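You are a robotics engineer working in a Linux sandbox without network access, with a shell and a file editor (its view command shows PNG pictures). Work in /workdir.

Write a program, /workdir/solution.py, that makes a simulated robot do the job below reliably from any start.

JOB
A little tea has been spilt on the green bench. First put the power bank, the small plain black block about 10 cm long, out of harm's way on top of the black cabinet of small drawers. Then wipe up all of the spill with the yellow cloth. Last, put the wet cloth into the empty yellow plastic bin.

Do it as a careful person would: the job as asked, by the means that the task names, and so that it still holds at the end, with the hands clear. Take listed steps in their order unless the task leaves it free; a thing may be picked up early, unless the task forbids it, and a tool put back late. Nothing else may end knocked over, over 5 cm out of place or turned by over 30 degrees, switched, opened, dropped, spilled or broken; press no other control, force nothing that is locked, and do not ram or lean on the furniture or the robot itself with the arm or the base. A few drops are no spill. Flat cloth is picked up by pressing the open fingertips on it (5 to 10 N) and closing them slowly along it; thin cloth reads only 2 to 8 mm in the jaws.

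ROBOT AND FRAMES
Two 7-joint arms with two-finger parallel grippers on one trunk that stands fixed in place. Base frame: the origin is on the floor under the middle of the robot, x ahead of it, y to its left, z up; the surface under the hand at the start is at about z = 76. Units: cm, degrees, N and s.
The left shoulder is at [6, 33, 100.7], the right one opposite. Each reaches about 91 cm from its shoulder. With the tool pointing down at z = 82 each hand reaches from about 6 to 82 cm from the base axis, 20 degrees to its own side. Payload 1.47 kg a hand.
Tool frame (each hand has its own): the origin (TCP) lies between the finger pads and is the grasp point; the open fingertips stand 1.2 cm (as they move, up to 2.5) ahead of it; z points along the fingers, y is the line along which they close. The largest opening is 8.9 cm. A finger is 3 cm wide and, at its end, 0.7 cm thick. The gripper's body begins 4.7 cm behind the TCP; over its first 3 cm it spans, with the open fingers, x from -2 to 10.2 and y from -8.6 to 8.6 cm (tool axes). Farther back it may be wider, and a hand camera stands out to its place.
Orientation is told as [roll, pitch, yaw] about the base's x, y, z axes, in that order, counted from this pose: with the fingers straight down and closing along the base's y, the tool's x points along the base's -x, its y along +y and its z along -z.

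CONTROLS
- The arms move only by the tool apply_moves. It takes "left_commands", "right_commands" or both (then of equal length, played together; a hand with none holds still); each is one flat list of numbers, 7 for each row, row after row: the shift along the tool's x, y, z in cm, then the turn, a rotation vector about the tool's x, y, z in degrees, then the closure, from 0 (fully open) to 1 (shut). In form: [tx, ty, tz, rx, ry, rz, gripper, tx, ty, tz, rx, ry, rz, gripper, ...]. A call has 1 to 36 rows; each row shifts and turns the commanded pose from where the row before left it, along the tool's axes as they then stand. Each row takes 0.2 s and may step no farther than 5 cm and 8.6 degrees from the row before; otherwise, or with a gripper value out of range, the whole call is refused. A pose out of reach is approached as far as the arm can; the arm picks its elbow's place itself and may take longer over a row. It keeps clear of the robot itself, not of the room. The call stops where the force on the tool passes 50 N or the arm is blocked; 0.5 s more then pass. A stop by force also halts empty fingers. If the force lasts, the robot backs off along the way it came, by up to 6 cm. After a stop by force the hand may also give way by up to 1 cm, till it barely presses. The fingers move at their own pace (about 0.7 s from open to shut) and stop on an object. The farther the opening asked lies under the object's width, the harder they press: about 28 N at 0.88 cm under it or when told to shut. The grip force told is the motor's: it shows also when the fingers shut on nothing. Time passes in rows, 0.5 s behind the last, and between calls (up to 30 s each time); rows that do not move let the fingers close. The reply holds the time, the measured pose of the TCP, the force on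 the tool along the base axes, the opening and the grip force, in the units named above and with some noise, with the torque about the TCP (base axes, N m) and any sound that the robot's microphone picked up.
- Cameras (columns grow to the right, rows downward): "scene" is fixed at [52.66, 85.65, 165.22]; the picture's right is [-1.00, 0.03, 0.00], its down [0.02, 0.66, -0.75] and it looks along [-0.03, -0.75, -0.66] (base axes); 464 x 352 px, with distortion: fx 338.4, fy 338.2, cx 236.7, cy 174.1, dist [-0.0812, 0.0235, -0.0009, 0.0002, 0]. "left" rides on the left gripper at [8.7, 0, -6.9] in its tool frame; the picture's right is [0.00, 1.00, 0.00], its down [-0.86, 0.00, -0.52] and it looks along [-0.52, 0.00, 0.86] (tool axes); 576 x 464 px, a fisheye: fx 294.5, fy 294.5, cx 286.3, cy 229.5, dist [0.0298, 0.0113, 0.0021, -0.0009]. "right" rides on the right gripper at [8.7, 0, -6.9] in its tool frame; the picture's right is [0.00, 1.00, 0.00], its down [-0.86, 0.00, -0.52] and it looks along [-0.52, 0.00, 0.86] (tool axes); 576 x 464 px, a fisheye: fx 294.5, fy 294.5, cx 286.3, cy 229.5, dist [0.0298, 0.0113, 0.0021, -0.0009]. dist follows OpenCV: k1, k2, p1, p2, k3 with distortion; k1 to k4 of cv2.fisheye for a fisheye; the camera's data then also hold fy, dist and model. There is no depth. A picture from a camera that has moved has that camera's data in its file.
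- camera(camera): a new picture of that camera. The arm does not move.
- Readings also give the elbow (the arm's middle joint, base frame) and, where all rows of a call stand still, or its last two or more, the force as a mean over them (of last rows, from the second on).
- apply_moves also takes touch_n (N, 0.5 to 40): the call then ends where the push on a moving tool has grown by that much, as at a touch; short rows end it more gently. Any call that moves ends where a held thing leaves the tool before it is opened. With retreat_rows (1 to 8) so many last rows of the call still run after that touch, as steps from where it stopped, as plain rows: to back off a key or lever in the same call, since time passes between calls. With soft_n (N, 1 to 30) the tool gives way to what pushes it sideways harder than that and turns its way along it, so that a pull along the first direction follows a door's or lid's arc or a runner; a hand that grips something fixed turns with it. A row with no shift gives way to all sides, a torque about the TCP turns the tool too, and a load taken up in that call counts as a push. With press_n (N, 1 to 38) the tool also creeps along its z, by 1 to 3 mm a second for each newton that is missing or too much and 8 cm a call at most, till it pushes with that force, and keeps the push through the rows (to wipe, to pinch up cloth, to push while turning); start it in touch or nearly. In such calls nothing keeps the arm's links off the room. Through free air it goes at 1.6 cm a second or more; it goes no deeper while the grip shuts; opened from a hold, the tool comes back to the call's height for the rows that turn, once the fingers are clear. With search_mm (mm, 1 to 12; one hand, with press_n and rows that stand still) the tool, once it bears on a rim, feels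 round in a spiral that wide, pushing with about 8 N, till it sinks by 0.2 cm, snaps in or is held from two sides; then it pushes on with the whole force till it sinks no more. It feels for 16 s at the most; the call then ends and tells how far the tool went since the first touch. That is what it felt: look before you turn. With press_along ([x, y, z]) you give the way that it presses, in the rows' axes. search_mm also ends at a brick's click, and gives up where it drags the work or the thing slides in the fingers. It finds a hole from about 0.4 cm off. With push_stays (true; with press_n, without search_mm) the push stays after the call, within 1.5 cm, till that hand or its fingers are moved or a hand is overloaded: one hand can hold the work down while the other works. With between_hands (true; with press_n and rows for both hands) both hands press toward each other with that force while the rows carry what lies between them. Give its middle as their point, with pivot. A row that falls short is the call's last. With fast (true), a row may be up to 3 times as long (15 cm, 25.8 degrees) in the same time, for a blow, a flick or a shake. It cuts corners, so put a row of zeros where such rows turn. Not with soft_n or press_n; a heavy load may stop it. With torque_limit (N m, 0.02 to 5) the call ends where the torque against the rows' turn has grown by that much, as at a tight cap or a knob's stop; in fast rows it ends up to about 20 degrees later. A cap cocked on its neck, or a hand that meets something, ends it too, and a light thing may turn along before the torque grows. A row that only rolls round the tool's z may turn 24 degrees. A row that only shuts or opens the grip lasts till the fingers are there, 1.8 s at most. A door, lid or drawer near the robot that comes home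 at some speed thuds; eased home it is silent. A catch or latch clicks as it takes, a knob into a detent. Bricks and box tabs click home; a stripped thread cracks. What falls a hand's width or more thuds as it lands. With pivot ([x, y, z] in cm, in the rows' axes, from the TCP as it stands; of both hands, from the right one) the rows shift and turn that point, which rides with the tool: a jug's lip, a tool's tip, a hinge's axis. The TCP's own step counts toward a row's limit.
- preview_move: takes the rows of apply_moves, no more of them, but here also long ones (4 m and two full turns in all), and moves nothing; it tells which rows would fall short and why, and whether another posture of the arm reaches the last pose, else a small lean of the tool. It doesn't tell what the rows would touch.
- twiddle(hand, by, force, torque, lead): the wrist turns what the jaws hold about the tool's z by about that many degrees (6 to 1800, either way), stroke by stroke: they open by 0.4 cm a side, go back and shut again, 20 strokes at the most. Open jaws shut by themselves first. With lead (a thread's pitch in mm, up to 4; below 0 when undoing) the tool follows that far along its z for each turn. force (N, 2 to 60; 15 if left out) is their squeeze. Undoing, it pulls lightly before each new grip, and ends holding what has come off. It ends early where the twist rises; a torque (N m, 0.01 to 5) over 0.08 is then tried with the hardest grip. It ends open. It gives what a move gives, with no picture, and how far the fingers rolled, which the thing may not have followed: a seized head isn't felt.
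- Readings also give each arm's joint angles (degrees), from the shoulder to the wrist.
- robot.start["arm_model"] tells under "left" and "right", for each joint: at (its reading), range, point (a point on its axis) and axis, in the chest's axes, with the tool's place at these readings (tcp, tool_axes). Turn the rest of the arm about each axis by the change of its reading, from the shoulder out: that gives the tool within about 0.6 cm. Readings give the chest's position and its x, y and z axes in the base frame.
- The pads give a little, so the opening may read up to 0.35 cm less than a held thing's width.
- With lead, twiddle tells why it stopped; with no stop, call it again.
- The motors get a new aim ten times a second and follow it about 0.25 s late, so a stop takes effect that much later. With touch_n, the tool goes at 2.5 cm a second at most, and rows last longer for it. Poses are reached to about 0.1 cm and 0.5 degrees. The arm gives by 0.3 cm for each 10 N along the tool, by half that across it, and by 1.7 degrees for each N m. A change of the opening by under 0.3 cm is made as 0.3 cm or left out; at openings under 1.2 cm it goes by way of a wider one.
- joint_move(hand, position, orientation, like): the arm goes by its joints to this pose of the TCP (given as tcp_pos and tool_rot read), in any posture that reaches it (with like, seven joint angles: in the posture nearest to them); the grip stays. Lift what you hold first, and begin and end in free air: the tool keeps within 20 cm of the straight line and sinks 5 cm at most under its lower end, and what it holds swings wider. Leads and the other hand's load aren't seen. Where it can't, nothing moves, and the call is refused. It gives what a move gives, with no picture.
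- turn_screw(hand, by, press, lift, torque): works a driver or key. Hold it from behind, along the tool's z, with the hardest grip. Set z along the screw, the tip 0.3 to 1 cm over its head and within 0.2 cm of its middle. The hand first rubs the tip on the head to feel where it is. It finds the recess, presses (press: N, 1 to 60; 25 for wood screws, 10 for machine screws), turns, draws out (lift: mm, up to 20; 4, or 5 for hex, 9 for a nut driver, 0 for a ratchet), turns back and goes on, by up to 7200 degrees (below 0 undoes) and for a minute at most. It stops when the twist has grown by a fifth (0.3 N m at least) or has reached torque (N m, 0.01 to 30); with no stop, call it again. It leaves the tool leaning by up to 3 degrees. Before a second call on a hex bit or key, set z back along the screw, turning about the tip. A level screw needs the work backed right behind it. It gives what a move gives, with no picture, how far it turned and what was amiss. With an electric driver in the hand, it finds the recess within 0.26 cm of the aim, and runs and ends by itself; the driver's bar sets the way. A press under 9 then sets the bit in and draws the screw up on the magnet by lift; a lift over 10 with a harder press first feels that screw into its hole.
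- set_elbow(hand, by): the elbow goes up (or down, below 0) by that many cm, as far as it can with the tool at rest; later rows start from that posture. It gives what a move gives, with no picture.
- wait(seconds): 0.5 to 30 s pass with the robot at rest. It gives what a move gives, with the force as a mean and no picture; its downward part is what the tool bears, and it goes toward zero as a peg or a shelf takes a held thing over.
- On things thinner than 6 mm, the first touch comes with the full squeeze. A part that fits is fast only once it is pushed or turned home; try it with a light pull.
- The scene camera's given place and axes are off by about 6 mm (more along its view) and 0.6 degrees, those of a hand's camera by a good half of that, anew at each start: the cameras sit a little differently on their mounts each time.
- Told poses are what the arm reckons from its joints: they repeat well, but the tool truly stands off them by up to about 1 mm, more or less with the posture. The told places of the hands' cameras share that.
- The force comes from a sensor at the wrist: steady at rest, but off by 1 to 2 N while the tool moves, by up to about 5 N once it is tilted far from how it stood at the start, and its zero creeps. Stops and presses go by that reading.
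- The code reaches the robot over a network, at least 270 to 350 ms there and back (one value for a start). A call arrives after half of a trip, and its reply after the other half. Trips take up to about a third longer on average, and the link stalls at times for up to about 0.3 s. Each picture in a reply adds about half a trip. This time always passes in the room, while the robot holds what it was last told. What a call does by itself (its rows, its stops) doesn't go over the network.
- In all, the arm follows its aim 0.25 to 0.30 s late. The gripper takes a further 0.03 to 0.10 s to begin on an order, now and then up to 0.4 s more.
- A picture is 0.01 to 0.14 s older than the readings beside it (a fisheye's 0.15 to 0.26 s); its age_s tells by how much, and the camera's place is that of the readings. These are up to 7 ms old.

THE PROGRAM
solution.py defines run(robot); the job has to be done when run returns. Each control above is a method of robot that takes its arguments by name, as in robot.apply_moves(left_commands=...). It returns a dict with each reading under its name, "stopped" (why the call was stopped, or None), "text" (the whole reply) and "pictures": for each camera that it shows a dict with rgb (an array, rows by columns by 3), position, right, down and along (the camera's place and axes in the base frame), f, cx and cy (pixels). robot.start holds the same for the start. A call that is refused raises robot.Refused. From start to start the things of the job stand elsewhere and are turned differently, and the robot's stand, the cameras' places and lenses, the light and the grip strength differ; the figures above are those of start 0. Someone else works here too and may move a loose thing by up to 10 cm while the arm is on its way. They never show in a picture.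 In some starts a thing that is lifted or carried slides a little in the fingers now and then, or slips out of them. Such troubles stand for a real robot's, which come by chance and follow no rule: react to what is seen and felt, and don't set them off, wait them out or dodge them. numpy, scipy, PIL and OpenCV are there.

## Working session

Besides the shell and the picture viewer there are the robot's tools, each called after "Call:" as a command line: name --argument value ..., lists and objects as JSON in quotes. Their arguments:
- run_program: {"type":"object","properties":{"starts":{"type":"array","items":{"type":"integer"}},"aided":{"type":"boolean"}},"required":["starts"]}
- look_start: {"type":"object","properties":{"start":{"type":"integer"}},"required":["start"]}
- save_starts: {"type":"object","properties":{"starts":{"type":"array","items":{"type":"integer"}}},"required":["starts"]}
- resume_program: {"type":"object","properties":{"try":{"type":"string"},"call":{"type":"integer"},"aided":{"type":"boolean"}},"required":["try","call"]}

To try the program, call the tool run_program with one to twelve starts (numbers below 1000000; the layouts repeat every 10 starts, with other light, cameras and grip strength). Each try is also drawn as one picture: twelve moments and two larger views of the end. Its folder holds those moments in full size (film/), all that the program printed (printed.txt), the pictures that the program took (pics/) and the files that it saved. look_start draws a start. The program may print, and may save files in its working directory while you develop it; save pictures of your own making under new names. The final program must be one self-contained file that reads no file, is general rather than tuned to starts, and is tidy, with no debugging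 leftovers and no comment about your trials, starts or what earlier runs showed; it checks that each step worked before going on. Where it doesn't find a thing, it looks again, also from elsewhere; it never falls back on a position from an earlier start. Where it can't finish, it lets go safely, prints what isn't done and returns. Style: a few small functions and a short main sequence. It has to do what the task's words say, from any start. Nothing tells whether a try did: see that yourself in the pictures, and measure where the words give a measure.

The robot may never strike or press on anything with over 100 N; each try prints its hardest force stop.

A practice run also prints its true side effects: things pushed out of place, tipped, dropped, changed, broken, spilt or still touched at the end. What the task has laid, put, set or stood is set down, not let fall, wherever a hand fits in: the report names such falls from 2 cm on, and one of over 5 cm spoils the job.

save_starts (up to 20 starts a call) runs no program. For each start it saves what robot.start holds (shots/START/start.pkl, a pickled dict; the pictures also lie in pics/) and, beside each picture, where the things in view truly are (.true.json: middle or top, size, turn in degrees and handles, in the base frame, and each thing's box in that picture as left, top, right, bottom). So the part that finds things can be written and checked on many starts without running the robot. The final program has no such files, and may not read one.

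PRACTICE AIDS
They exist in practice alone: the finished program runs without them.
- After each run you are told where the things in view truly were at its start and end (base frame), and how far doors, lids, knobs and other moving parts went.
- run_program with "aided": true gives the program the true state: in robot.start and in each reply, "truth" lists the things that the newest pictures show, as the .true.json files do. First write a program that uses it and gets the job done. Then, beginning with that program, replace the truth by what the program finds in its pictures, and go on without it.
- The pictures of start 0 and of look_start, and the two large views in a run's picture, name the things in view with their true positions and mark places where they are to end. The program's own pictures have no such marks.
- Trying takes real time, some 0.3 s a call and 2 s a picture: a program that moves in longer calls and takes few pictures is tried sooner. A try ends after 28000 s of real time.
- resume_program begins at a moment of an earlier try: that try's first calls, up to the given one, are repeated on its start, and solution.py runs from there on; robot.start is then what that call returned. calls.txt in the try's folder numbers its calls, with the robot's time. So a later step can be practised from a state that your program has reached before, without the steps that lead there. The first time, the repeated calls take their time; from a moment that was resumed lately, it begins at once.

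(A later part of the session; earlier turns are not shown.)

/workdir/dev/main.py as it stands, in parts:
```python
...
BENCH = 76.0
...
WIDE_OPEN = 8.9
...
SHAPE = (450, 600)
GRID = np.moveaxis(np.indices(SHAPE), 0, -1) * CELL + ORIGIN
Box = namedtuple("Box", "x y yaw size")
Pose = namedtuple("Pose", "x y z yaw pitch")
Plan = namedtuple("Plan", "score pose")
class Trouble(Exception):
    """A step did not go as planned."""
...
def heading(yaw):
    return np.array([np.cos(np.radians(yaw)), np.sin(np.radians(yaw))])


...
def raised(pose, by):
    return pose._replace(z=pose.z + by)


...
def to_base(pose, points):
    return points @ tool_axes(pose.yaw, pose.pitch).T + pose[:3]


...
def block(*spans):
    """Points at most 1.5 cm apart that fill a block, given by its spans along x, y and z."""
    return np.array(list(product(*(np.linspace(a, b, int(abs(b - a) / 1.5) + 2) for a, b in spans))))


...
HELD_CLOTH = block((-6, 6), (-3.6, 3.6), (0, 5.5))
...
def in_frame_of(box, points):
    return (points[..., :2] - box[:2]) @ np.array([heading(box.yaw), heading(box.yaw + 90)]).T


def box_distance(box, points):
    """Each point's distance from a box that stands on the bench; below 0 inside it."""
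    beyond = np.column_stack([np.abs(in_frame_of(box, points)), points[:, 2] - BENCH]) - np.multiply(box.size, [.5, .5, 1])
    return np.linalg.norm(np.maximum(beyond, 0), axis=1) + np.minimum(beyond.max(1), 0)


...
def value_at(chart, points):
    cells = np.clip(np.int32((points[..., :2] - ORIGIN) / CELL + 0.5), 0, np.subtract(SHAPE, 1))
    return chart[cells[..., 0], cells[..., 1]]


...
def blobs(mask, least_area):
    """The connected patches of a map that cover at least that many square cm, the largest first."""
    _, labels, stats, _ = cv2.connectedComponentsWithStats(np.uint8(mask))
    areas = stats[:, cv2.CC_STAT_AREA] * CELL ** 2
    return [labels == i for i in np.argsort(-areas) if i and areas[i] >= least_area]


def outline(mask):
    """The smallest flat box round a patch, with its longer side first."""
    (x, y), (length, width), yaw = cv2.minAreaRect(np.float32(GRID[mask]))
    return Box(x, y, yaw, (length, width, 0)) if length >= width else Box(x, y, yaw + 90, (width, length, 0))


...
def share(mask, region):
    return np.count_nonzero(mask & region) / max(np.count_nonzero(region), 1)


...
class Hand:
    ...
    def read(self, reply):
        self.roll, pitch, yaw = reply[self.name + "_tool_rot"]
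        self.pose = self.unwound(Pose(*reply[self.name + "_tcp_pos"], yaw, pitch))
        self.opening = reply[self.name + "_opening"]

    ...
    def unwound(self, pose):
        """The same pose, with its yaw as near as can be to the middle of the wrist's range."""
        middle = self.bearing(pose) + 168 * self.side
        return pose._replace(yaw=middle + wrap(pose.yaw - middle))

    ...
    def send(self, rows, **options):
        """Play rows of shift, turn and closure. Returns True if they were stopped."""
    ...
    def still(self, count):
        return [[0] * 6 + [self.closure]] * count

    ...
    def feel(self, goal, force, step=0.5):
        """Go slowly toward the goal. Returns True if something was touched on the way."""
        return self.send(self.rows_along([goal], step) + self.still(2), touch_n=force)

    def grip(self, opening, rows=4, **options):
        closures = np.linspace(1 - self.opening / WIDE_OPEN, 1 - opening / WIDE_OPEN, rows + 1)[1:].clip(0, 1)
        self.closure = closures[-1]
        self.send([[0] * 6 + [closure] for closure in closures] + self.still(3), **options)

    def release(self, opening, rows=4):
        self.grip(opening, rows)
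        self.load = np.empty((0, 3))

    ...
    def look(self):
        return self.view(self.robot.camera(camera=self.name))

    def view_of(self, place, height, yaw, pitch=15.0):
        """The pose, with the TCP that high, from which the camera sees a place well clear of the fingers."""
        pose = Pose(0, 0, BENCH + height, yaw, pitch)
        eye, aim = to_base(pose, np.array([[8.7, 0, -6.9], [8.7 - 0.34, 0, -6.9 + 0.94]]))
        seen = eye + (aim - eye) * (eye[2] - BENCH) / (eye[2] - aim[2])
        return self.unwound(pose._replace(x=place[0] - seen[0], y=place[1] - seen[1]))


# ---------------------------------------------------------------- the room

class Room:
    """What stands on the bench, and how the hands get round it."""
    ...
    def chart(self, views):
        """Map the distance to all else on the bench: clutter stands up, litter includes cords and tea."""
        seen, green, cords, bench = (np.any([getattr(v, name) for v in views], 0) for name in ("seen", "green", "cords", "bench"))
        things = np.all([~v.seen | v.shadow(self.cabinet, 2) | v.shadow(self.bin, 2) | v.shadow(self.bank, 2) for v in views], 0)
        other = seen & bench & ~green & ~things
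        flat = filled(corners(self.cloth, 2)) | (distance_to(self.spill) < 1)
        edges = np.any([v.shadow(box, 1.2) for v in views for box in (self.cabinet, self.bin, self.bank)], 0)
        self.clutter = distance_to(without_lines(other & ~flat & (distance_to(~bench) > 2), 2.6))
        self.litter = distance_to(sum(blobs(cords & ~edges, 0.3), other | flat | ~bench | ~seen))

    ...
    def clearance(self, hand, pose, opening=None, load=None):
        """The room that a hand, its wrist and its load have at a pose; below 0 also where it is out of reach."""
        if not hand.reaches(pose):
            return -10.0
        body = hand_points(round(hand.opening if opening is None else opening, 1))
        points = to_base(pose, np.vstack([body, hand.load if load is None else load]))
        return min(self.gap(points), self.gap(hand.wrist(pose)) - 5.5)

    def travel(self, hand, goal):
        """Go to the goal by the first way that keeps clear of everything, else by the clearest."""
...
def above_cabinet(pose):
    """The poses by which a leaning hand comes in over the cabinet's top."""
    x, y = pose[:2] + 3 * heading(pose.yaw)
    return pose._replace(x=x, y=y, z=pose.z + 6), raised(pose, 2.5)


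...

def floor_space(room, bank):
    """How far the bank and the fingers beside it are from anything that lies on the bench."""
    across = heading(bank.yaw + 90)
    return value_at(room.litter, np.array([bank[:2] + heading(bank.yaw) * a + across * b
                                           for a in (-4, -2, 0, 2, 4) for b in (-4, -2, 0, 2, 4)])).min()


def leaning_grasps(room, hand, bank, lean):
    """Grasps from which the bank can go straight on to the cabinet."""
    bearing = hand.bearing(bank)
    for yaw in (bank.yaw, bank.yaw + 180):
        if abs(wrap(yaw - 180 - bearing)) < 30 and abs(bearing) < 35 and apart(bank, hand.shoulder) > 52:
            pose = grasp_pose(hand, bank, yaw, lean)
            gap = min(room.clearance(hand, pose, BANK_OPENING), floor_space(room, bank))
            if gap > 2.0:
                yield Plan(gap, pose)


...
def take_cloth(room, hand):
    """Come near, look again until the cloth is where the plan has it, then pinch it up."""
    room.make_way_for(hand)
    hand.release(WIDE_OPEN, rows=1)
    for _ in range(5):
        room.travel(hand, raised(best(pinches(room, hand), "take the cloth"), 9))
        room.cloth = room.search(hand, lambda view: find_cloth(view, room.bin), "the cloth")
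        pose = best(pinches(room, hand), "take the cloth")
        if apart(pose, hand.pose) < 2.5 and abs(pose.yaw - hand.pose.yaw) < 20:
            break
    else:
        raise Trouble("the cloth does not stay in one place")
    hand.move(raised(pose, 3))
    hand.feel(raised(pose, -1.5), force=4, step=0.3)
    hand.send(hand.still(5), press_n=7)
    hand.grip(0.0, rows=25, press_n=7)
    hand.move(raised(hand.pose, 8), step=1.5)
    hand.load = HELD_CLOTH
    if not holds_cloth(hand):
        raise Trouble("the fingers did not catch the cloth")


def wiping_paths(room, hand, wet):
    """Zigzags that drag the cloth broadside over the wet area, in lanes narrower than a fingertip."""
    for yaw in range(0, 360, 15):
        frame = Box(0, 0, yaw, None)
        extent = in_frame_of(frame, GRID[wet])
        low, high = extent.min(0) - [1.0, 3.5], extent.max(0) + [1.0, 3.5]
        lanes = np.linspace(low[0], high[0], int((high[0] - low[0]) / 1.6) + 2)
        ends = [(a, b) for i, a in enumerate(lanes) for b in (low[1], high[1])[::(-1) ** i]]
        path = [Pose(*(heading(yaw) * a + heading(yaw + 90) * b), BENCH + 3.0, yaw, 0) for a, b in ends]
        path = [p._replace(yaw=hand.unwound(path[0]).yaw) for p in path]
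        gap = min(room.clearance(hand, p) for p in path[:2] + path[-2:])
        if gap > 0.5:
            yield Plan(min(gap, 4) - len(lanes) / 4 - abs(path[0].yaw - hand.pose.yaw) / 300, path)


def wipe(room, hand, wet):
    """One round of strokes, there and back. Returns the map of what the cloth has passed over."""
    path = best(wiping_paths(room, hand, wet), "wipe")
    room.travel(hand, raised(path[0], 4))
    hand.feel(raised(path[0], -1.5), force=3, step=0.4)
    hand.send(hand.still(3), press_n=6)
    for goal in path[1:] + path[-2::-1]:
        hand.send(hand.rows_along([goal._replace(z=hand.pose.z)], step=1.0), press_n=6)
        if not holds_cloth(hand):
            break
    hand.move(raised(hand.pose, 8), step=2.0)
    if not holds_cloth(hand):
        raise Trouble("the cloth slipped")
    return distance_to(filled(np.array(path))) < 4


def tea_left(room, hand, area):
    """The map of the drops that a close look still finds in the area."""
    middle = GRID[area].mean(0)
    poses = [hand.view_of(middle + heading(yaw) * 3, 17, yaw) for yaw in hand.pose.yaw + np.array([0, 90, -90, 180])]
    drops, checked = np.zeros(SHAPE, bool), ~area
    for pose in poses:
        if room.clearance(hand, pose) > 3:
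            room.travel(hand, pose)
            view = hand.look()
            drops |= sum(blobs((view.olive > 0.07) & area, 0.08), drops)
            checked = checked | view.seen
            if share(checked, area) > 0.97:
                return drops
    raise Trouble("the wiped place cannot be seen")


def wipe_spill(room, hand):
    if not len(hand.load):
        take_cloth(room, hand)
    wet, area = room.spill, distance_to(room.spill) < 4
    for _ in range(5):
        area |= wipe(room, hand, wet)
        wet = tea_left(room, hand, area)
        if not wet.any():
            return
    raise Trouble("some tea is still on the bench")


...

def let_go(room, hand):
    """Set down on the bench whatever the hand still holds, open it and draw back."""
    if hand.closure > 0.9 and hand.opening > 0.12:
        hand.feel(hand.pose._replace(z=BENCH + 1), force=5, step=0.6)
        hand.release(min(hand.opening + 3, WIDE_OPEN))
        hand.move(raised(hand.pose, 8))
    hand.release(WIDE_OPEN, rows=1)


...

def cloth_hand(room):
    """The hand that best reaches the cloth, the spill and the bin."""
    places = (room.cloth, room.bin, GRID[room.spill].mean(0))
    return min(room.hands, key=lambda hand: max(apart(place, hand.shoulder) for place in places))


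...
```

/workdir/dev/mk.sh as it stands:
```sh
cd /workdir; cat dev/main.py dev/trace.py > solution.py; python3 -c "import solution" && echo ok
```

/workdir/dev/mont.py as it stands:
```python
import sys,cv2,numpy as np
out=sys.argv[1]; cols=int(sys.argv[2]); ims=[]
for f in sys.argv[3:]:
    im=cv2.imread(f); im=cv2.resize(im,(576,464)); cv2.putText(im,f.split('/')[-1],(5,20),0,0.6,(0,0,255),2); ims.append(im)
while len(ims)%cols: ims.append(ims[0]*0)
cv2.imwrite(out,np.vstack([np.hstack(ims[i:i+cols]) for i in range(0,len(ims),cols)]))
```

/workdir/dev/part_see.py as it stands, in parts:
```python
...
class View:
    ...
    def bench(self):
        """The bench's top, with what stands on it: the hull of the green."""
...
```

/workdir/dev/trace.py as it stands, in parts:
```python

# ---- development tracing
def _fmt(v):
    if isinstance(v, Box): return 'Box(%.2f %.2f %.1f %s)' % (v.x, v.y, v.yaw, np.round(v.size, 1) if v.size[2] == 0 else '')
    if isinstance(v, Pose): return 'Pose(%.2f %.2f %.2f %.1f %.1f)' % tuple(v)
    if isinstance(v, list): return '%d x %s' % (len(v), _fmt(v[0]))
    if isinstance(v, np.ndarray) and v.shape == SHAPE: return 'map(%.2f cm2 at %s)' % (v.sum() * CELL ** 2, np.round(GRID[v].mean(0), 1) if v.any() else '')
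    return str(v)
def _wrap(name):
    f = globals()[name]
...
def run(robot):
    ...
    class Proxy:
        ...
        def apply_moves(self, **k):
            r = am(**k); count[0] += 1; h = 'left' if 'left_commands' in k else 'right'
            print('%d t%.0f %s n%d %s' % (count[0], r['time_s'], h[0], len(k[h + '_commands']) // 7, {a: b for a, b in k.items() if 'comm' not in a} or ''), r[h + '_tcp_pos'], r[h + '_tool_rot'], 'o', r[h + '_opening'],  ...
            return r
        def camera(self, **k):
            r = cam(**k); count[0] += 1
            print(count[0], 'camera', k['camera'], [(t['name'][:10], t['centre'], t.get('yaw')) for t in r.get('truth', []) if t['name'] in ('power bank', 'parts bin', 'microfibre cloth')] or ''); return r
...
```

View /tmp/m.png

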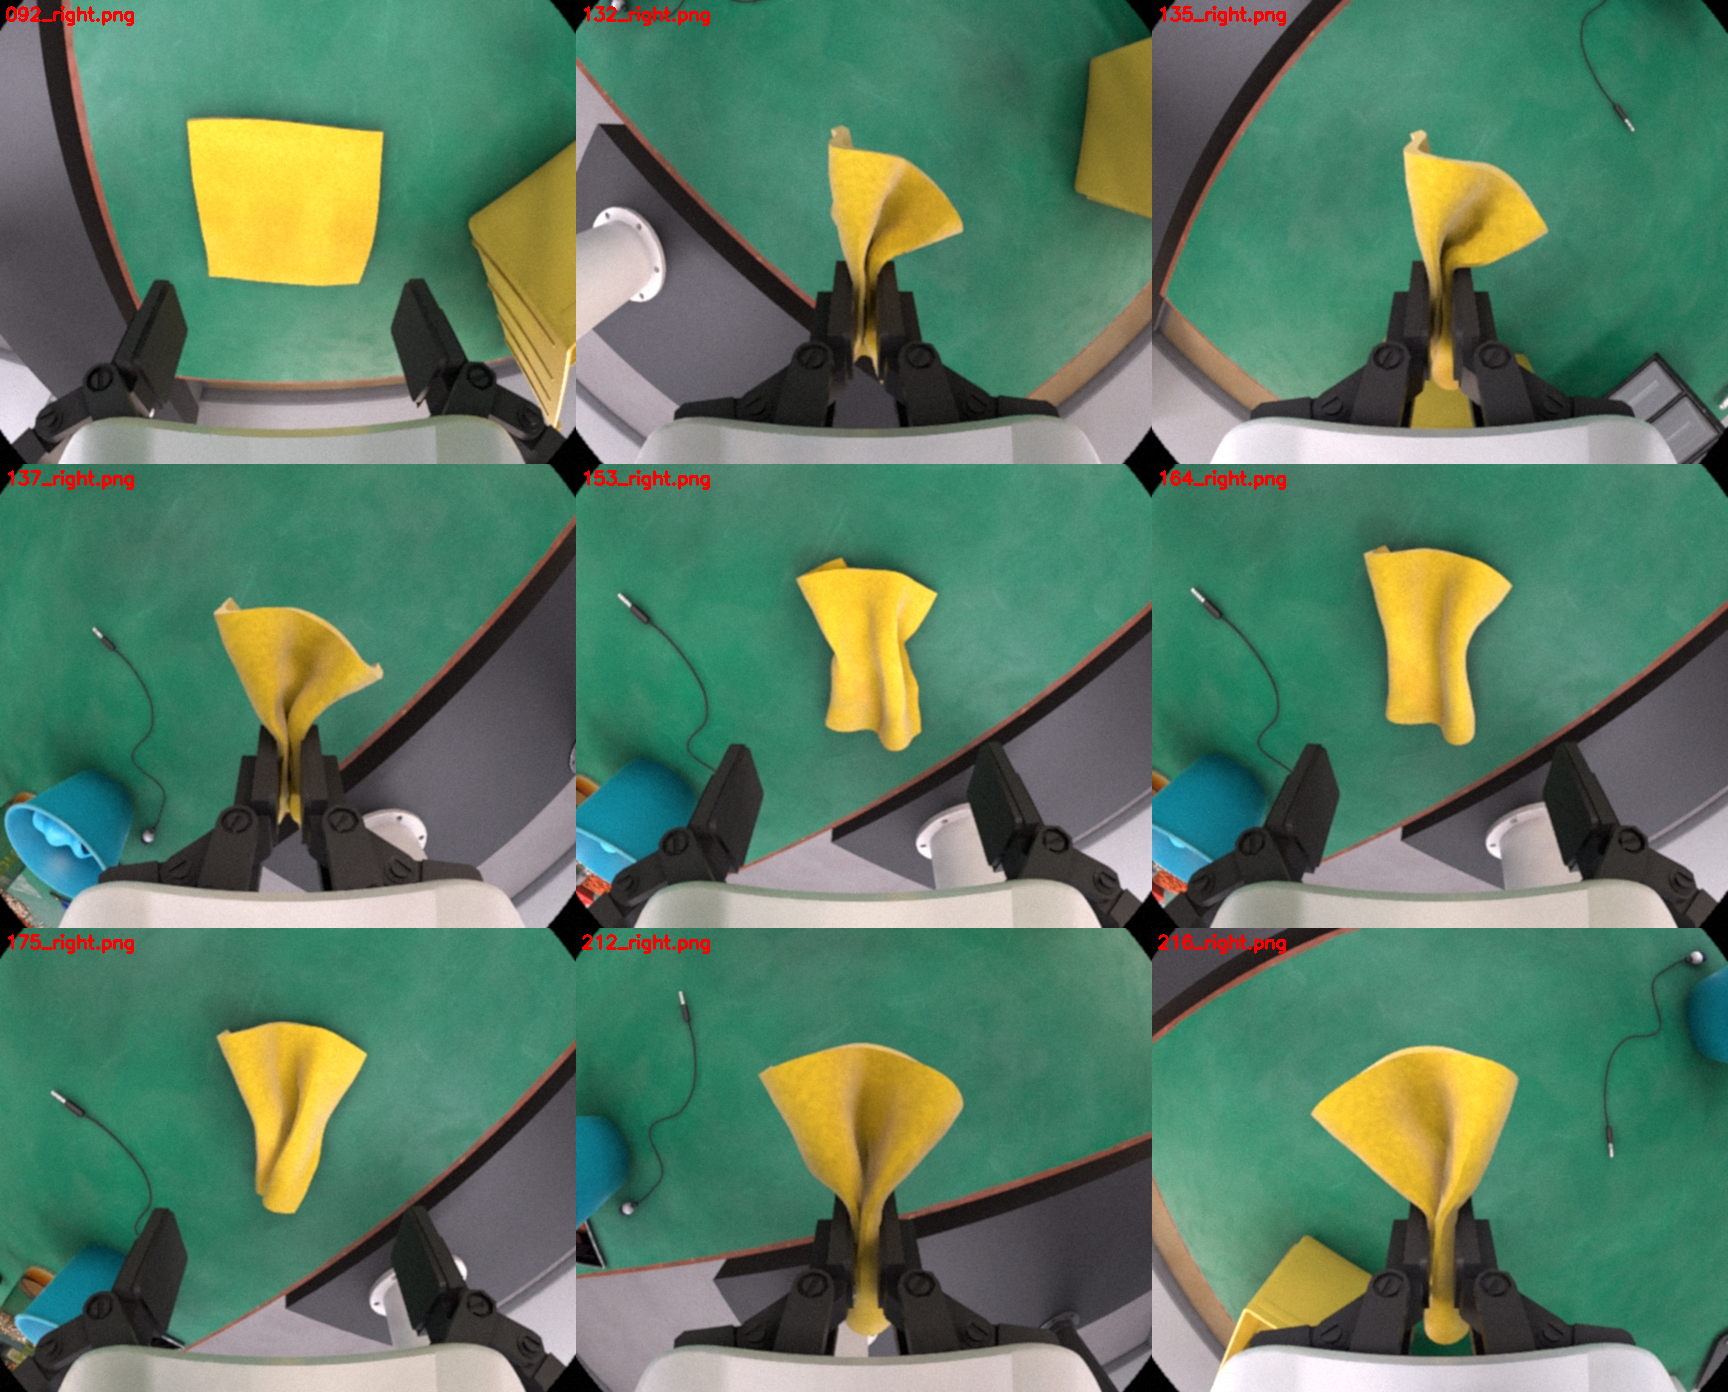

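```bash
cd /workdir && grep -E "^(124|134|144) " runs/010_start0/printed.txt | cut -c100-; grep -n -E "^ *(124|134|144)" runs/010_start0/calls.txt | cut -c1-300; grep -E "^(7[5-9]|8[0-9]|9[0-9]) " runs/010_start0/printed.txt | cut -c1-130; head -c 600 runs/010_start0/calls.txt
```

```text
0, 47, -4, 79, 4, 53, 106] stopped in row 3 (right hand): the held thing left the tool; the commanded pose is now the measured one 
0, 48, -5, 77, 5, 54, 113] stopped in row 8 (right hand): the held thing left the tool; the commanded pose is now the measured one 
[69, 46, -3, 81, 3, 52, 105] stopped in row 2 (right hand): the held thing left the tool; the commanded pose is now the measured one 
124:124 317.5 s apply_moves
134:134 337.6 s apply_moves
144:144 356.6 s apply_moves
75 t190 r n11  [33.74, 27.96, 82.95] [-0.2, 0.1, -135.0] o 0.88 F [0.2, 0.1, -0.2] j [55, 49, 16, 68, -13, 63, 27]  
76 t193 r n16 {'touch_n': 3} [33.64, 27.94, 79.61] [0.0, -0.2, -135.4] o 0.88 F [0.2, 0.4, 1.5] j [55, 51, 15, 69, -14, 60, 28] st
77 t195 r n3 {'press_n': 6} [33.67, 28.08, 79.52] [-0.1, 0.0, -135.4] o 0.88 F [0.4, 0.4, 3.9] j [55, 52, 15, 69, -14, 60, 28]  
78 t198 r n14 {'press_n': 6} [43.27, 18.49, 79.11] [-0.3, -0.2, -134.8] o 0.88 F [-2.4, 2.3, 5.7] j [42, 44, 15, 83, -13, 53, 16] 
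79 t200 r n2 {'press_n': 6} [42.62, 17.07, 79.11] [0.3, 0.4, -134.8] o 0.88 F [1.8, 2.8, 5.5] j [41, 41, 15, 89, -13, 50, 16]  
80 t204 r n15 {'press_n': 6} [32.81, 26.63, 78.91] [0.3, -0.1, -135.3] o 0.88 F [2.6, -2.5, 5.5] j [55, 48, 15, 76, -14, 56, 28]  
81 t205 r n2 {'press_n': 6} [31.43, 25.99, 78.92] [-0.1, 0.2, -134.9] o 0.88 F [2.8, 1.3, 4.6] j [54, 46, 16, 81, -14, 54, 29]  
82 t209 r n14 {'press_n': 6} [40.66, 16.33, 78.87] [-0.5, -0.1, -134.8] o 0.88 F [-2.6, 2.6, 6.1] j [41, 38, 15, 94, -12, 48, 17] 
83 t210 r n2 {'press_n': 6} [40.44, 14.93, 78.88] [0.2, -0.1, -135.1] o 0.88 F [0.9, 3.3, 5.1] j [41, 36, 15, 97, -12, 47, 17]  
84 t214 r n15 {'press_n': 6} [30.73, 24.33, 78.87] [0.6, -0.4, -135.3] o 0.88 F [2.5, -3.6, 7.3] j [54, 43, 16, 86, -14, 52, 30]  
85 t215 r n2 {'press_n': 6} [29.17, 23.81, 78.9] [-0.4, 0.3, -135.0] o 0.88 F [2.6, 1.5, 4.1] j [54, 40, 16, 91, -14, 49, 31]  
86 t219 r n14 {'press_n': 6} [38.67, 14.2, 78.88] [-0.7, 0.1, -134.7] o 0.88 F [-2.8, 2.9, 6.4] j [40, 33, 16, 102, -11, 45, 17]  
87 t220 r n2 {'press_n': 6} [38.24, 12.77, 78.87] [0.2, 0.2, -135.1] o 0.88 F [1.6, 3.1, 4.9] j [40, 31, 16, 106, -12, 43, 18]  
88 t224 r n15 {'press_n': 6} [28.48, 22.16, 78.87] [0.6, -0.1, -135.3] o 0.88 F [2.4, -2.8, 6.2] j [53, 38, 16, 95, -14, 48, 32]  
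89 t228 r n14 {'press_n': 6} [37.44, 13.3, 78.88] [-0.3, -0.5, -134.6] o 0.88 F [-2.4, 2.4, 5.5] j [40, 31, 16, 105, -11, 44, 18] 
90 t229 r n2 {'press_n': 6} [38.99, 13.69, 78.85] [-0.1, -0.3, -134.9] o 0.88 F [-3.9, -1.1, 7.2] j [40, 33, 16, 102, -12, 45, 17]
91 t233 r n14 {'press_n': 6} [29.91, 23.49, 78.88] [0.4, 0.6, -135.5] o 0.88 F [2.8, -2.4, 5.7] j [54, 40, 16, 91, -14, 49, 31]  
92 t234 r n2 {'press_n': 6} [30.08, 24.71, 78.85] [0.1, 0.0, -134.8] o 0.88 F [-0.8, -4.3, 7.2] j [54, 43, 16, 86, -14, 52, 30]  
93 t238 r n14 {'press_n': 6} [39.87, 15.49, 78.86] [-0.3, 0.2, -134.7] o 0.88 F [-2.7, 2.6, 5.8] j [41, 36, 16, 97, -12, 47, 17]  
94 t239 r n2 {'press_n': 6} [41.22, 15.83, 78.83] [-0.2, -0.3, -135.0] o 0.88 F [-4.6, -1.4, 7.6] j [41, 38, 15, 94, -12, 49, 16] 
95 t243 r n14 {'press_n': 6} [32.14, 25.59, 78.85] [0.3, 0.0, -135.4] o 0.88 F [3.0, -3.1, 6.5] j [54, 46, 15, 81, -14, 54, 29]  
96 t244 r n2 {'press_n': 6} [32.18, 26.97, 78.85] [0.3, -0.2, -134.8] o 0.88 F [-0.7, -3.9, 6.2] j [55, 49, 15, 75, -14, 57, 28]  
97 t248 r n15 {'press_n': 6} [42.08, 17.52, 78.87] [-0.5, 0.3, -134.9] o 0.88 F [-2.6, 2.6, 5.8] j [42, 41, 15, 88, -12, 50, 16]  
98 t249 r n2 {'press_n': 6} [43.45, 18.0, 78.83] [-0.2, -0.4, -134.8] o 0.88 F [-4.4, -2.8, 8.7] j [42, 44, 15, 83, -12, 53, 15]  
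99 t253 r n15 {'press_n': 6} [34.2, 27.82, 78.87] [0.6, 0.1, -135.4] o 0.88 F [3.2, -2.0, 6.2] j [56, 52, 14, 69, -14, 59, 27]  
1 4.7 s apply_moves
2 12.8 s apply_moves
3 13.1 s camera
4 18.8 s apply_moves
5 23.2 s apply_moves
6 23.6 s camera
7 25.9 s apply_moves
8 28.8 s apply_moves
9 29.1 s camera
10 32.6 s apply_moves
11 34.3 s apply_moves
12 36.7 s apply_moves
13 40.8 s apply_moves
14 42.6 s apply_moves
15 44.0 s apply_moves
16 46.9 s apply_moves
17 48.8 s apply_moves
18 50.9 s apply_moves
19 52.6 s apply_moves
20 54.5 s apply_moves
21 58.7 s apply_moves
22 59.0 s camera
23 64.3 s apply_moves
24 64.6 s camera
25 67.0 s apply_moves
26 70.0 s apply_moves
27 70.4 s camera
28 74.0 s apply_moves
29 75.7 s apply_moves
30
```

```bash
cd /workdir/dev && cat > ed.py <<'EOF'
class Ed:
    def __init__(s,path='/workdir/dev/main.py'): s.path=path; s.t=open(path).read()
    def rep(s,a,b):
        assert s.t.count(a)==1,(s.t.count(a),a)
        s.t=s.t.replace(a,b)
    def between(s,a,b,new):
        i=s.t.index(a); j=s.t.index(b,i+1); s.t=s.t[:i]+new+s.t[j:]
    def save(s): open(s.path,'w').write(s.t)
EOF
python3 - <<'EOF'
from ed import Ed
e=Ed()
e.rep("        self.send([[0] * 6 + [closure] for closure in closures] + self.still(3), **options)","        return self.send([[0] * 6 + [closure] for closure in closures] + self.still(3), **options)")
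e.between("    def view_of(self","\n\n# ---------------------------------------------------------------- the room","")
e.rep("        return self.view(self.robot.camera(camera=self.name))\n\n\n\n#","        return self.view(self.robot.camera(camera=self.name))\n\n\n#")
e.rep('''        """Map the distance to all else on the bench: clutter stands up, litter includes cords and tea."""''','''        """Map the distance to all else on the bench: clutter stands up, litter includes cords and the bench's edge."""''')
e.rep("other | flat | ~bench | ~seen))","(other | ~seen) & ~flat | ~bench))")
e.rep("sum(blobs(cords & ~edges, 0.3)","sum(blobs(cords & ~edges & ~flat, 0.3)")
e.between("def floor_space(room, bank):","def leaning_grasps",'''def floor_space(room, bank):
    """How far the bank and the fingers beside it are from anything that lies on the bench."""
    points = to_base(Pose(bank.x, bank.y, BENCH, bank.yaw, 0), block((-4, 4), (-4, 4), (0, 0)))
    flat = (room.cloth, outline(room.spill))
    return min(value_at(room.litter, points).min(), *(box_distance(box, points).min() for box in flat))


''')
e.rep("return pose._replace(x=x, y=y, z=pose.z + 6), raised(pose, 2.5)","return pose._replace(x=x, y=y, z=pose.z + 4), raised(pose, 2.5)")
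e.rep('''    hand.grip(0.0, rows=25, press_n=7)
''','''    for _ in range(6):
        if not hand.grip(0.0, rows=int(2.7 * hand.opening) + 1, press_n=7):
            break
''')
e.between("def wiping_paths(room","def wipe(room",'''def wiping_paths(room, hand, wet):
    """Zigzags that drag the cloth broadside over the wet area, in lanes narrower than a fingertip."""
    for yaw in range(-105, 106, 15):
        extent = in_frame_of(Box(0, 0, yaw, None), GRID[wet])
        low, high = extent.min(0) - [1.0, 3.5], extent.max(0) + [1.0, 3.5]
        lanes = np.linspace(low[0], high[0], int((high[0] - low[0]) / 1.6) + 2)
        ends = [(a, b) for i, a in enumerate(lanes) for b in (low[1], high[1])[::(-1) ** i]]
        path = [Pose(*(heading(yaw) * a + heading(yaw + 90) * b), BENCH + 3.0, yaw, 0) for a, b in ends]
        path = [p._replace(yaw=hand.unwound(path[0]).yaw) for p in path]
        gap = min(room.clearance(hand, p) for p in path[:2] + path[-2:])
        space = min(value_at(room.litter, to_base(p, HELD_CLOTH)).min() for p in path)
        if gap > 0.5:
            yield Plan(min(gap, 4) + min(space, 2) - len(lanes) / 4 - abs(path[0].yaw - hand.pose.yaw) / 300, path)


''')
e.between("def tea_left(room","def wipe_spill",'''def tea_left(room, hand, area):
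    """The map of the drops that the camera, looking down past the cloth, still finds in the area."""
    middle, yaw = GRID[area].mean(0), hand.pose.yaw
    drops, checked = np.zeros(SHAPE, bool), ~area
    for ahead in (13, 4, 21, -4):
        pose = Pose(*(middle + heading(yaw) * ahead), BENCH + 23, yaw, 0)
        if room.clearance(hand, pose) > 2:
            room.travel(hand, pose)
            view = hand.look()
            drops |= sum(blobs((view.olive > 0.07) & area, 0.12), drops)
            checked = checked | view.seen
            if share(checked, area) > 0.95:
                return drops
    raise Trouble("the wiped place cannot be seen")


''')
e.between("def let_go(room, hand):","def cloth_hand",'''def let_go(hand):
    """Set down whatever the shut hand still holds, open it and draw back."""
    hand.send(hand.still(3))
    if hand.opening > 0.12:
        hand.feel(hand.pose._replace(z=BENCH + 1), force=5, step=0.6)
    hand.release(min(hand.opening + 3, WIDE_OPEN))
    hand.feel(hand.pose._replace(z=max(hand.pose.z + 3, BENCH + 10)), force=10, step=1.0)


def persist(room, step, *arguments, tries=8):
    """Run a step; after trouble, empty the hands safely and begin it anew."""
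    for left in reversed(range(tries)):
        try:
            return step(room, *arguments)
        except Trouble as trouble:
            print("trouble:", trouble)
            for hand in room.hands:
                if hand.closure == 1:
                    let_go(hand)
            if not left:
                raise


''')
e.save()
t=Ed('/workdir/dev/trace.py')
t.rep("(r['stopped'] or '')[:110]","(r['stopped'] or '').split('): ')[-1][:40]")
t.save()
EOF
sh mk.sh
```

```text
ok
```

Call:
run_program --starts '[0]' --aided true

```text
start 0: the program ran to its end; ended at 321 s after 126 calls; force stops 0; side effects: none; picture: runs/011_start0/film.png
truly, at the start (base frame, cm): power bank middle [53.7, 35.0, 77.1], turned 107.0 degrees; parts cabinet top top [83.5, 3.0, 106.0], turned -90.0 degrees; microfibre cloth middle [34.4, 2.7, 76.3], its own corners [[28.5, 9.0, 76.5], [28.4, -2.6, 76.5], [39.9, -3.5, 76.3], [40.1, 8.2, 76.3]], 100% lying open; parts bin middle [60.7, -2.5, 82.2], turned 38.0 degrees
truly, at the end (base frame, cm): power bank middle [83.0, 3.2, 107.1], turned 165.0 degrees; parts cabinet top top [83.5, 3.0, 106.0], turned -90.0 degrees; microfibre cloth middle [60.5, -2.2, 77.6], its own corners [[53.7, -0.4, 76.7], [61.5, -7.6, 76.7], [65.4, -4.6, 76.7], [59.6, 3.4, 76.7]], 51% lying open; parts bin middle [60.7, -2.5, 82.3], turned 38.0 degrees; tea bottle cap middle [43.3, 65.7, 93.3], turned -162.0 degrees; used blue glove middle [36.7, 52.0, 81.3]; teal scrap pail middle [36.4, 52.4, 81.3], turned -90.0 degrees; earphone cord middle [36.1, 41.2, 76.1]
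truly, parts that move: top left parts cabinet drawer slides from 0 (shut) to 125 (open) mm: 0 at the start, 0 to 0 on the way, 0 at the end; top second parts cabinet drawer slides from 0 (shut) to 125 (open) mm: 0 at the start, 0 to 0 on the way, 0 at the end; second left parts cabinet drawer slides from 0 (shut) to 125 (open) mm: 0 at the start, 0 to 0 on the way, 0 at the end; top third parts cabinet drawer slides from 0 (shut) to 125 (open) mm: 0 at the start, 0 to 0 on the way, 0 at the end; second second parts cabinet drawer slides from 0 (shut) to 125 (open) mm: 0 at the start, 0 to 0 on the way, 0 at the end; third left parts cabinet drawer slides from 0 (shut) to 125 (open) mm: 0 at the start, 0 to 0 on the way, 0 at the end; bottom left parts cabinet drawer slides from 0 (shut) to 125 (open) mm: 0 at the start, 0 to 0 on the way, 0 at the end; bottom second parts cabinet drawer slides from 0 (shut) to 125 (open) mm: 0 at the start, 0 to 0 on the way, 0 at the end
] [-0.2, -0.4, -15.3] o 0.88 F [2.8, -1.3, 4.8] j [47, 56, 29, 67, -27, 63, -86]  
110 t282 r n15 {'press_n': 6} [30.02, 15.06, 79.01] [0.6, 0.3, -14.7] o 0.88 F [1.2, 3.5, 5.6] j [30, 31, 35, 112, -25, 43, -84]  
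111 t284 r n7  [29.94, 14.79, 86.52] [-0.3, 0.5, -15.1] o 0.88 F [0.0, 0.3, -0.3] j [27, 24, 39, 109, -18, 53, -89]  
112 t287 r n10  [48.19, 17.13, 99.03] [-0.1, -0.3, -15.0] o 0.88 F [-0.1, 0.2, -0.5] j [33, 44, 33, 54, -22, 86, -105]  
113 camera right [('power bank', [83.0, 3.2, 107.1], 165.0), ('microfibre', [48.0, 17.0, 96.5], None), ('parts bin', [60.7, -2.5, 82.2], 38.0)]
114 t290 r n5  [39.52, 19.4, 98.99] [-0.1, -0.2, -15.0] o 0.88 F [0.2, 0.2, -0.3] j [33, 35, 36, 70, -20, 80, -96]  
115 camera right [('power bank', [83.0, 3.2, 107.1], 165.0), ('microfibre', [39.4, 19.3, 96.5], None), ('parts bin', [60.7, -2.5, 82.2], 38.0)]
   tea_left  -> map(0.00 cm2 at )
   best ['reach into the bin'] -> Pose(61.49 -3.98 80.20 -51.1 0.0)
116 t294 r n15  [61.51, -3.92, 97.06] [-0.3, 0.3, -51.1] o 0.88 F [-0.1, 0.4, -0.3] j [10, 34, 25, 71, -14, 77, -93]  
117 camera right [('power bank', [83.0, 3.2, 107.1], 165.0), ('microfibre', [61.3, -3.9, 94.5], None), ('parts bin', [60.7, -2.5, 82.2], 38.0)]
   best ['reach into the bin'] -> Pose(60.78 -2.50 80.20 -52.3 0.0)
118 t296 r n3  [60.74, -2.51, 95.15] [0.2, 0.0, -52.1] o 0.88 F [0.0, 0.3, -0.4] j [11, 34, 25, 75, -14, 73, -90]  
119 t304 r n30 {'touch_n': 4} [60.9, -2.45, 79.64] [0.3, -0.1, -52.3] o 0.88 F [0.6, 0.0, 1.7] j [12, 43, 22, 86, -18, 53, -87] the force on the tool changed by as much 
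120 t308 r n11  [60.84, -2.42, 79.53] [-0.1, 0.1, -52.6] o 3.17 F [0.2, 0.3, 1.3] j [12, 44, 22, 85, -18, 54, -87]  
121 camera right [('power bank', [83.0, 3.2, 107.1], 165.0), ('microfibre', [60.6, -2.3, 77.4], None), ('parts bin', [60.7, -2.5, 82.3], 38.0)]
122 t312 r n13  [60.84, -2.48, 85.53] [-0.1, 0.1, -52.6] o 3.19 F [-0.2, 0.4, -0.4] j [11, 39, 23, 83, -16, 61, -88]  
123 camera right [('power bank', [83.0, 3.2, 107.1], 165.0), ('microfibre', [60.5, -2.2, 77.6], None), ('parts bin', [60.7, -2.5, 82.3], 38.0)]
124 t315 r n10  [60.73, -2.48, 97.17] [0.1, 0.1, -52.2] o 3.19 F [-0.1, 0.1, -0.1] j [12, 34, 25, 72, -14, 76, -91]  
125 camera right [('power bank', [83.0, 3.2, 107.1], 165.0), ('microfibre', [60.5, -2.2, 77.6], None), ('parts bin', [60.7, -2.5, 82.3], 38.0)]
126 t320 r n18  [35.9, -35.98, 120.0] [0.0, -0.3, -89.8] o 3.19 F [-0.1, 0.3, -0.2] j [-11, -27, 3, 104, 1, 103, -98]  
The job is done.
```

```bash
cd /workdir && grep -E "trouble|left the tool|thud" runs/011_start0/printed.txt | cut -c1-200; cd runs/011_start0/pics; ls *.png | tr '\n' ' '; python3 ../../../dev/mont.py /tmp/m.png 3 $(ls *_right.png | tail -6)
```

```text
26 t68 l n6  [61.28, 33.64, 83.84] [0.2, 52.2, -179.6] o 2.29 F [0.1, 0.0, -0.6] j [-22, 26, 24, 144, 10, -41, -15] the held thing left the tool; the comman 
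trouble: the power bank slipped
39 t97 l n6  [61.23, 33.46, 83.85] [0.0, 51.7, 179.3] o 1.61 F [-0.4, -0.2, -1.1] j [-25, 27, 27, 144, 10, -41, -18] the held thing left the tool; the comman 
trouble: the power bank slipped
53 t130 l n12  [61.33, 33.14, 112.93] [0.5, 52.0, 165.7] o 0.79 F [0.1, -0.1, -0.8] j [-108, 40, 114, 126, -52, 25, 19] the held thing left the tool; the comman ['heard: thud']
trouble: the power bank slipped
000_left.png 000_right.png 000_scene.png 004_left.png 008_left.png 012_left.png 027_left.png 031_left.png 045_left.png 049_left.png 063_left.png 066_left.png 079_left.png 083_left.png 091_left.png 096_left.png 098_left.png 100_left.png 105_right.png 145_right.png 147_right.png 149_right.png 154_right.png 156_right.png 158_right.png 
```

View /tmp/m.png

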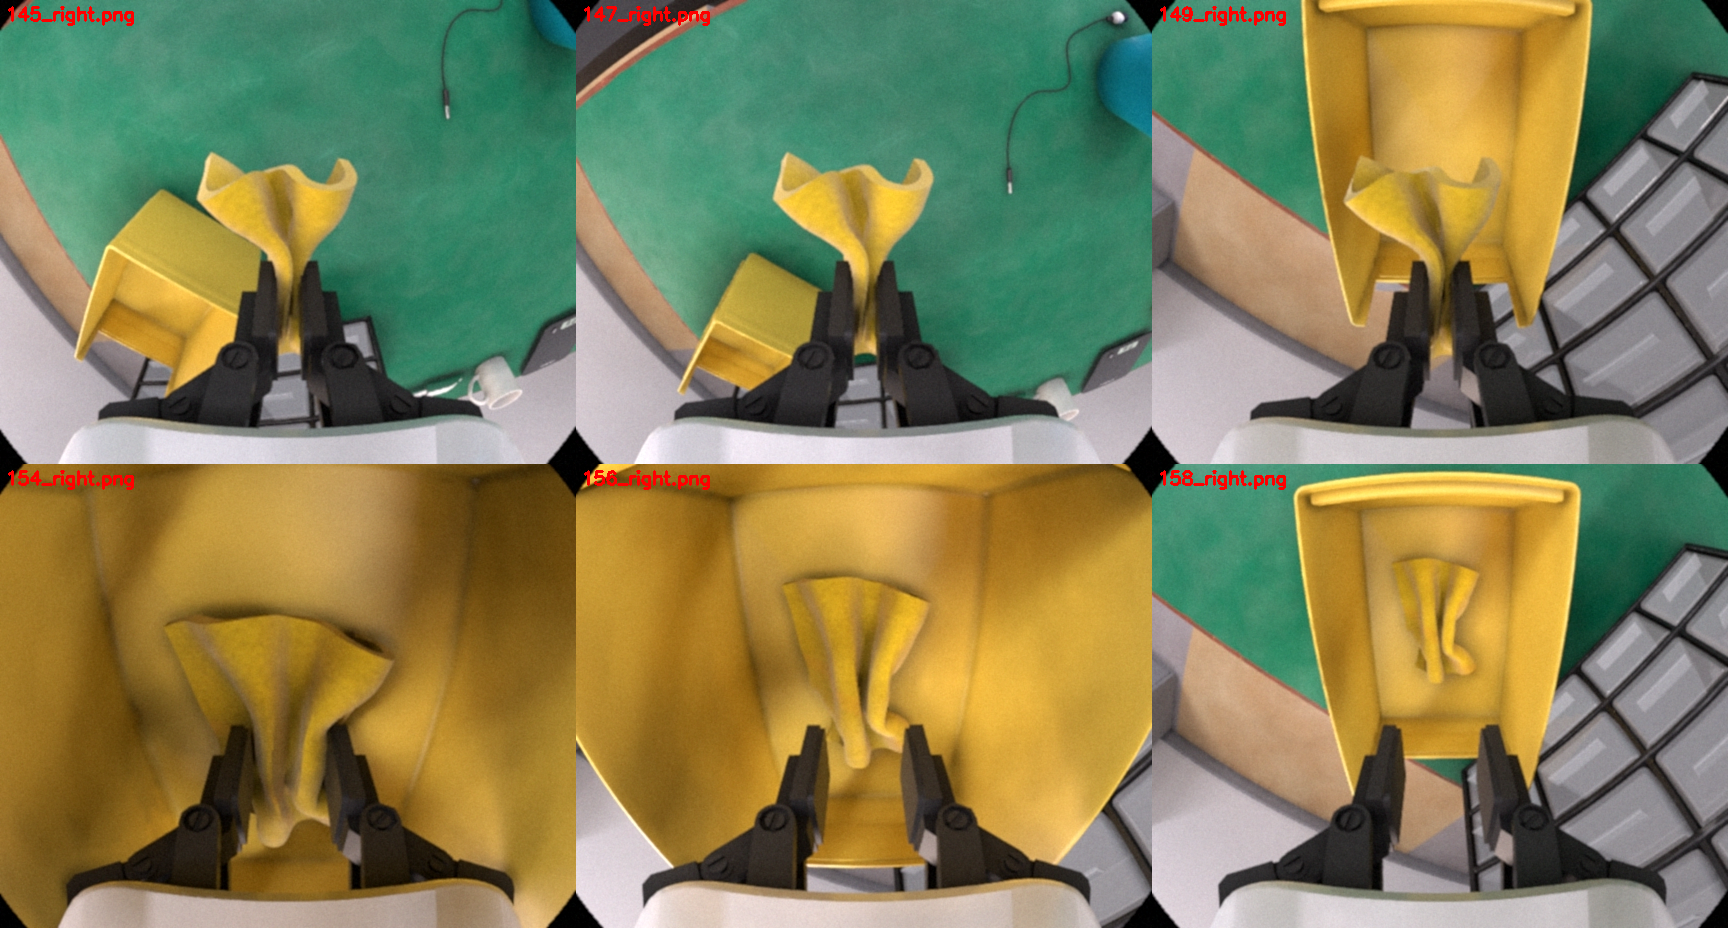

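```bash
cd /workdir/dev && python3 - <<'EOF'
from ed import Ed
t=Ed('/workdir/dev/trace.py')
t.rep("# ---- development tracing\n","""# ---- development tracing
import builtins as _b
_log = []
def print(*a):
    if not _log: _log.append(open('trace.txt', 'w'))
    _b.print(*a, file=_log[0], flush=True)
    if str(a[0])[:4] in ('trou', 'Stop', 'Not ', 'The '): _b.print(*a)
""")
t.save()
EOF
sh mk.sh
```

```text
ok
```

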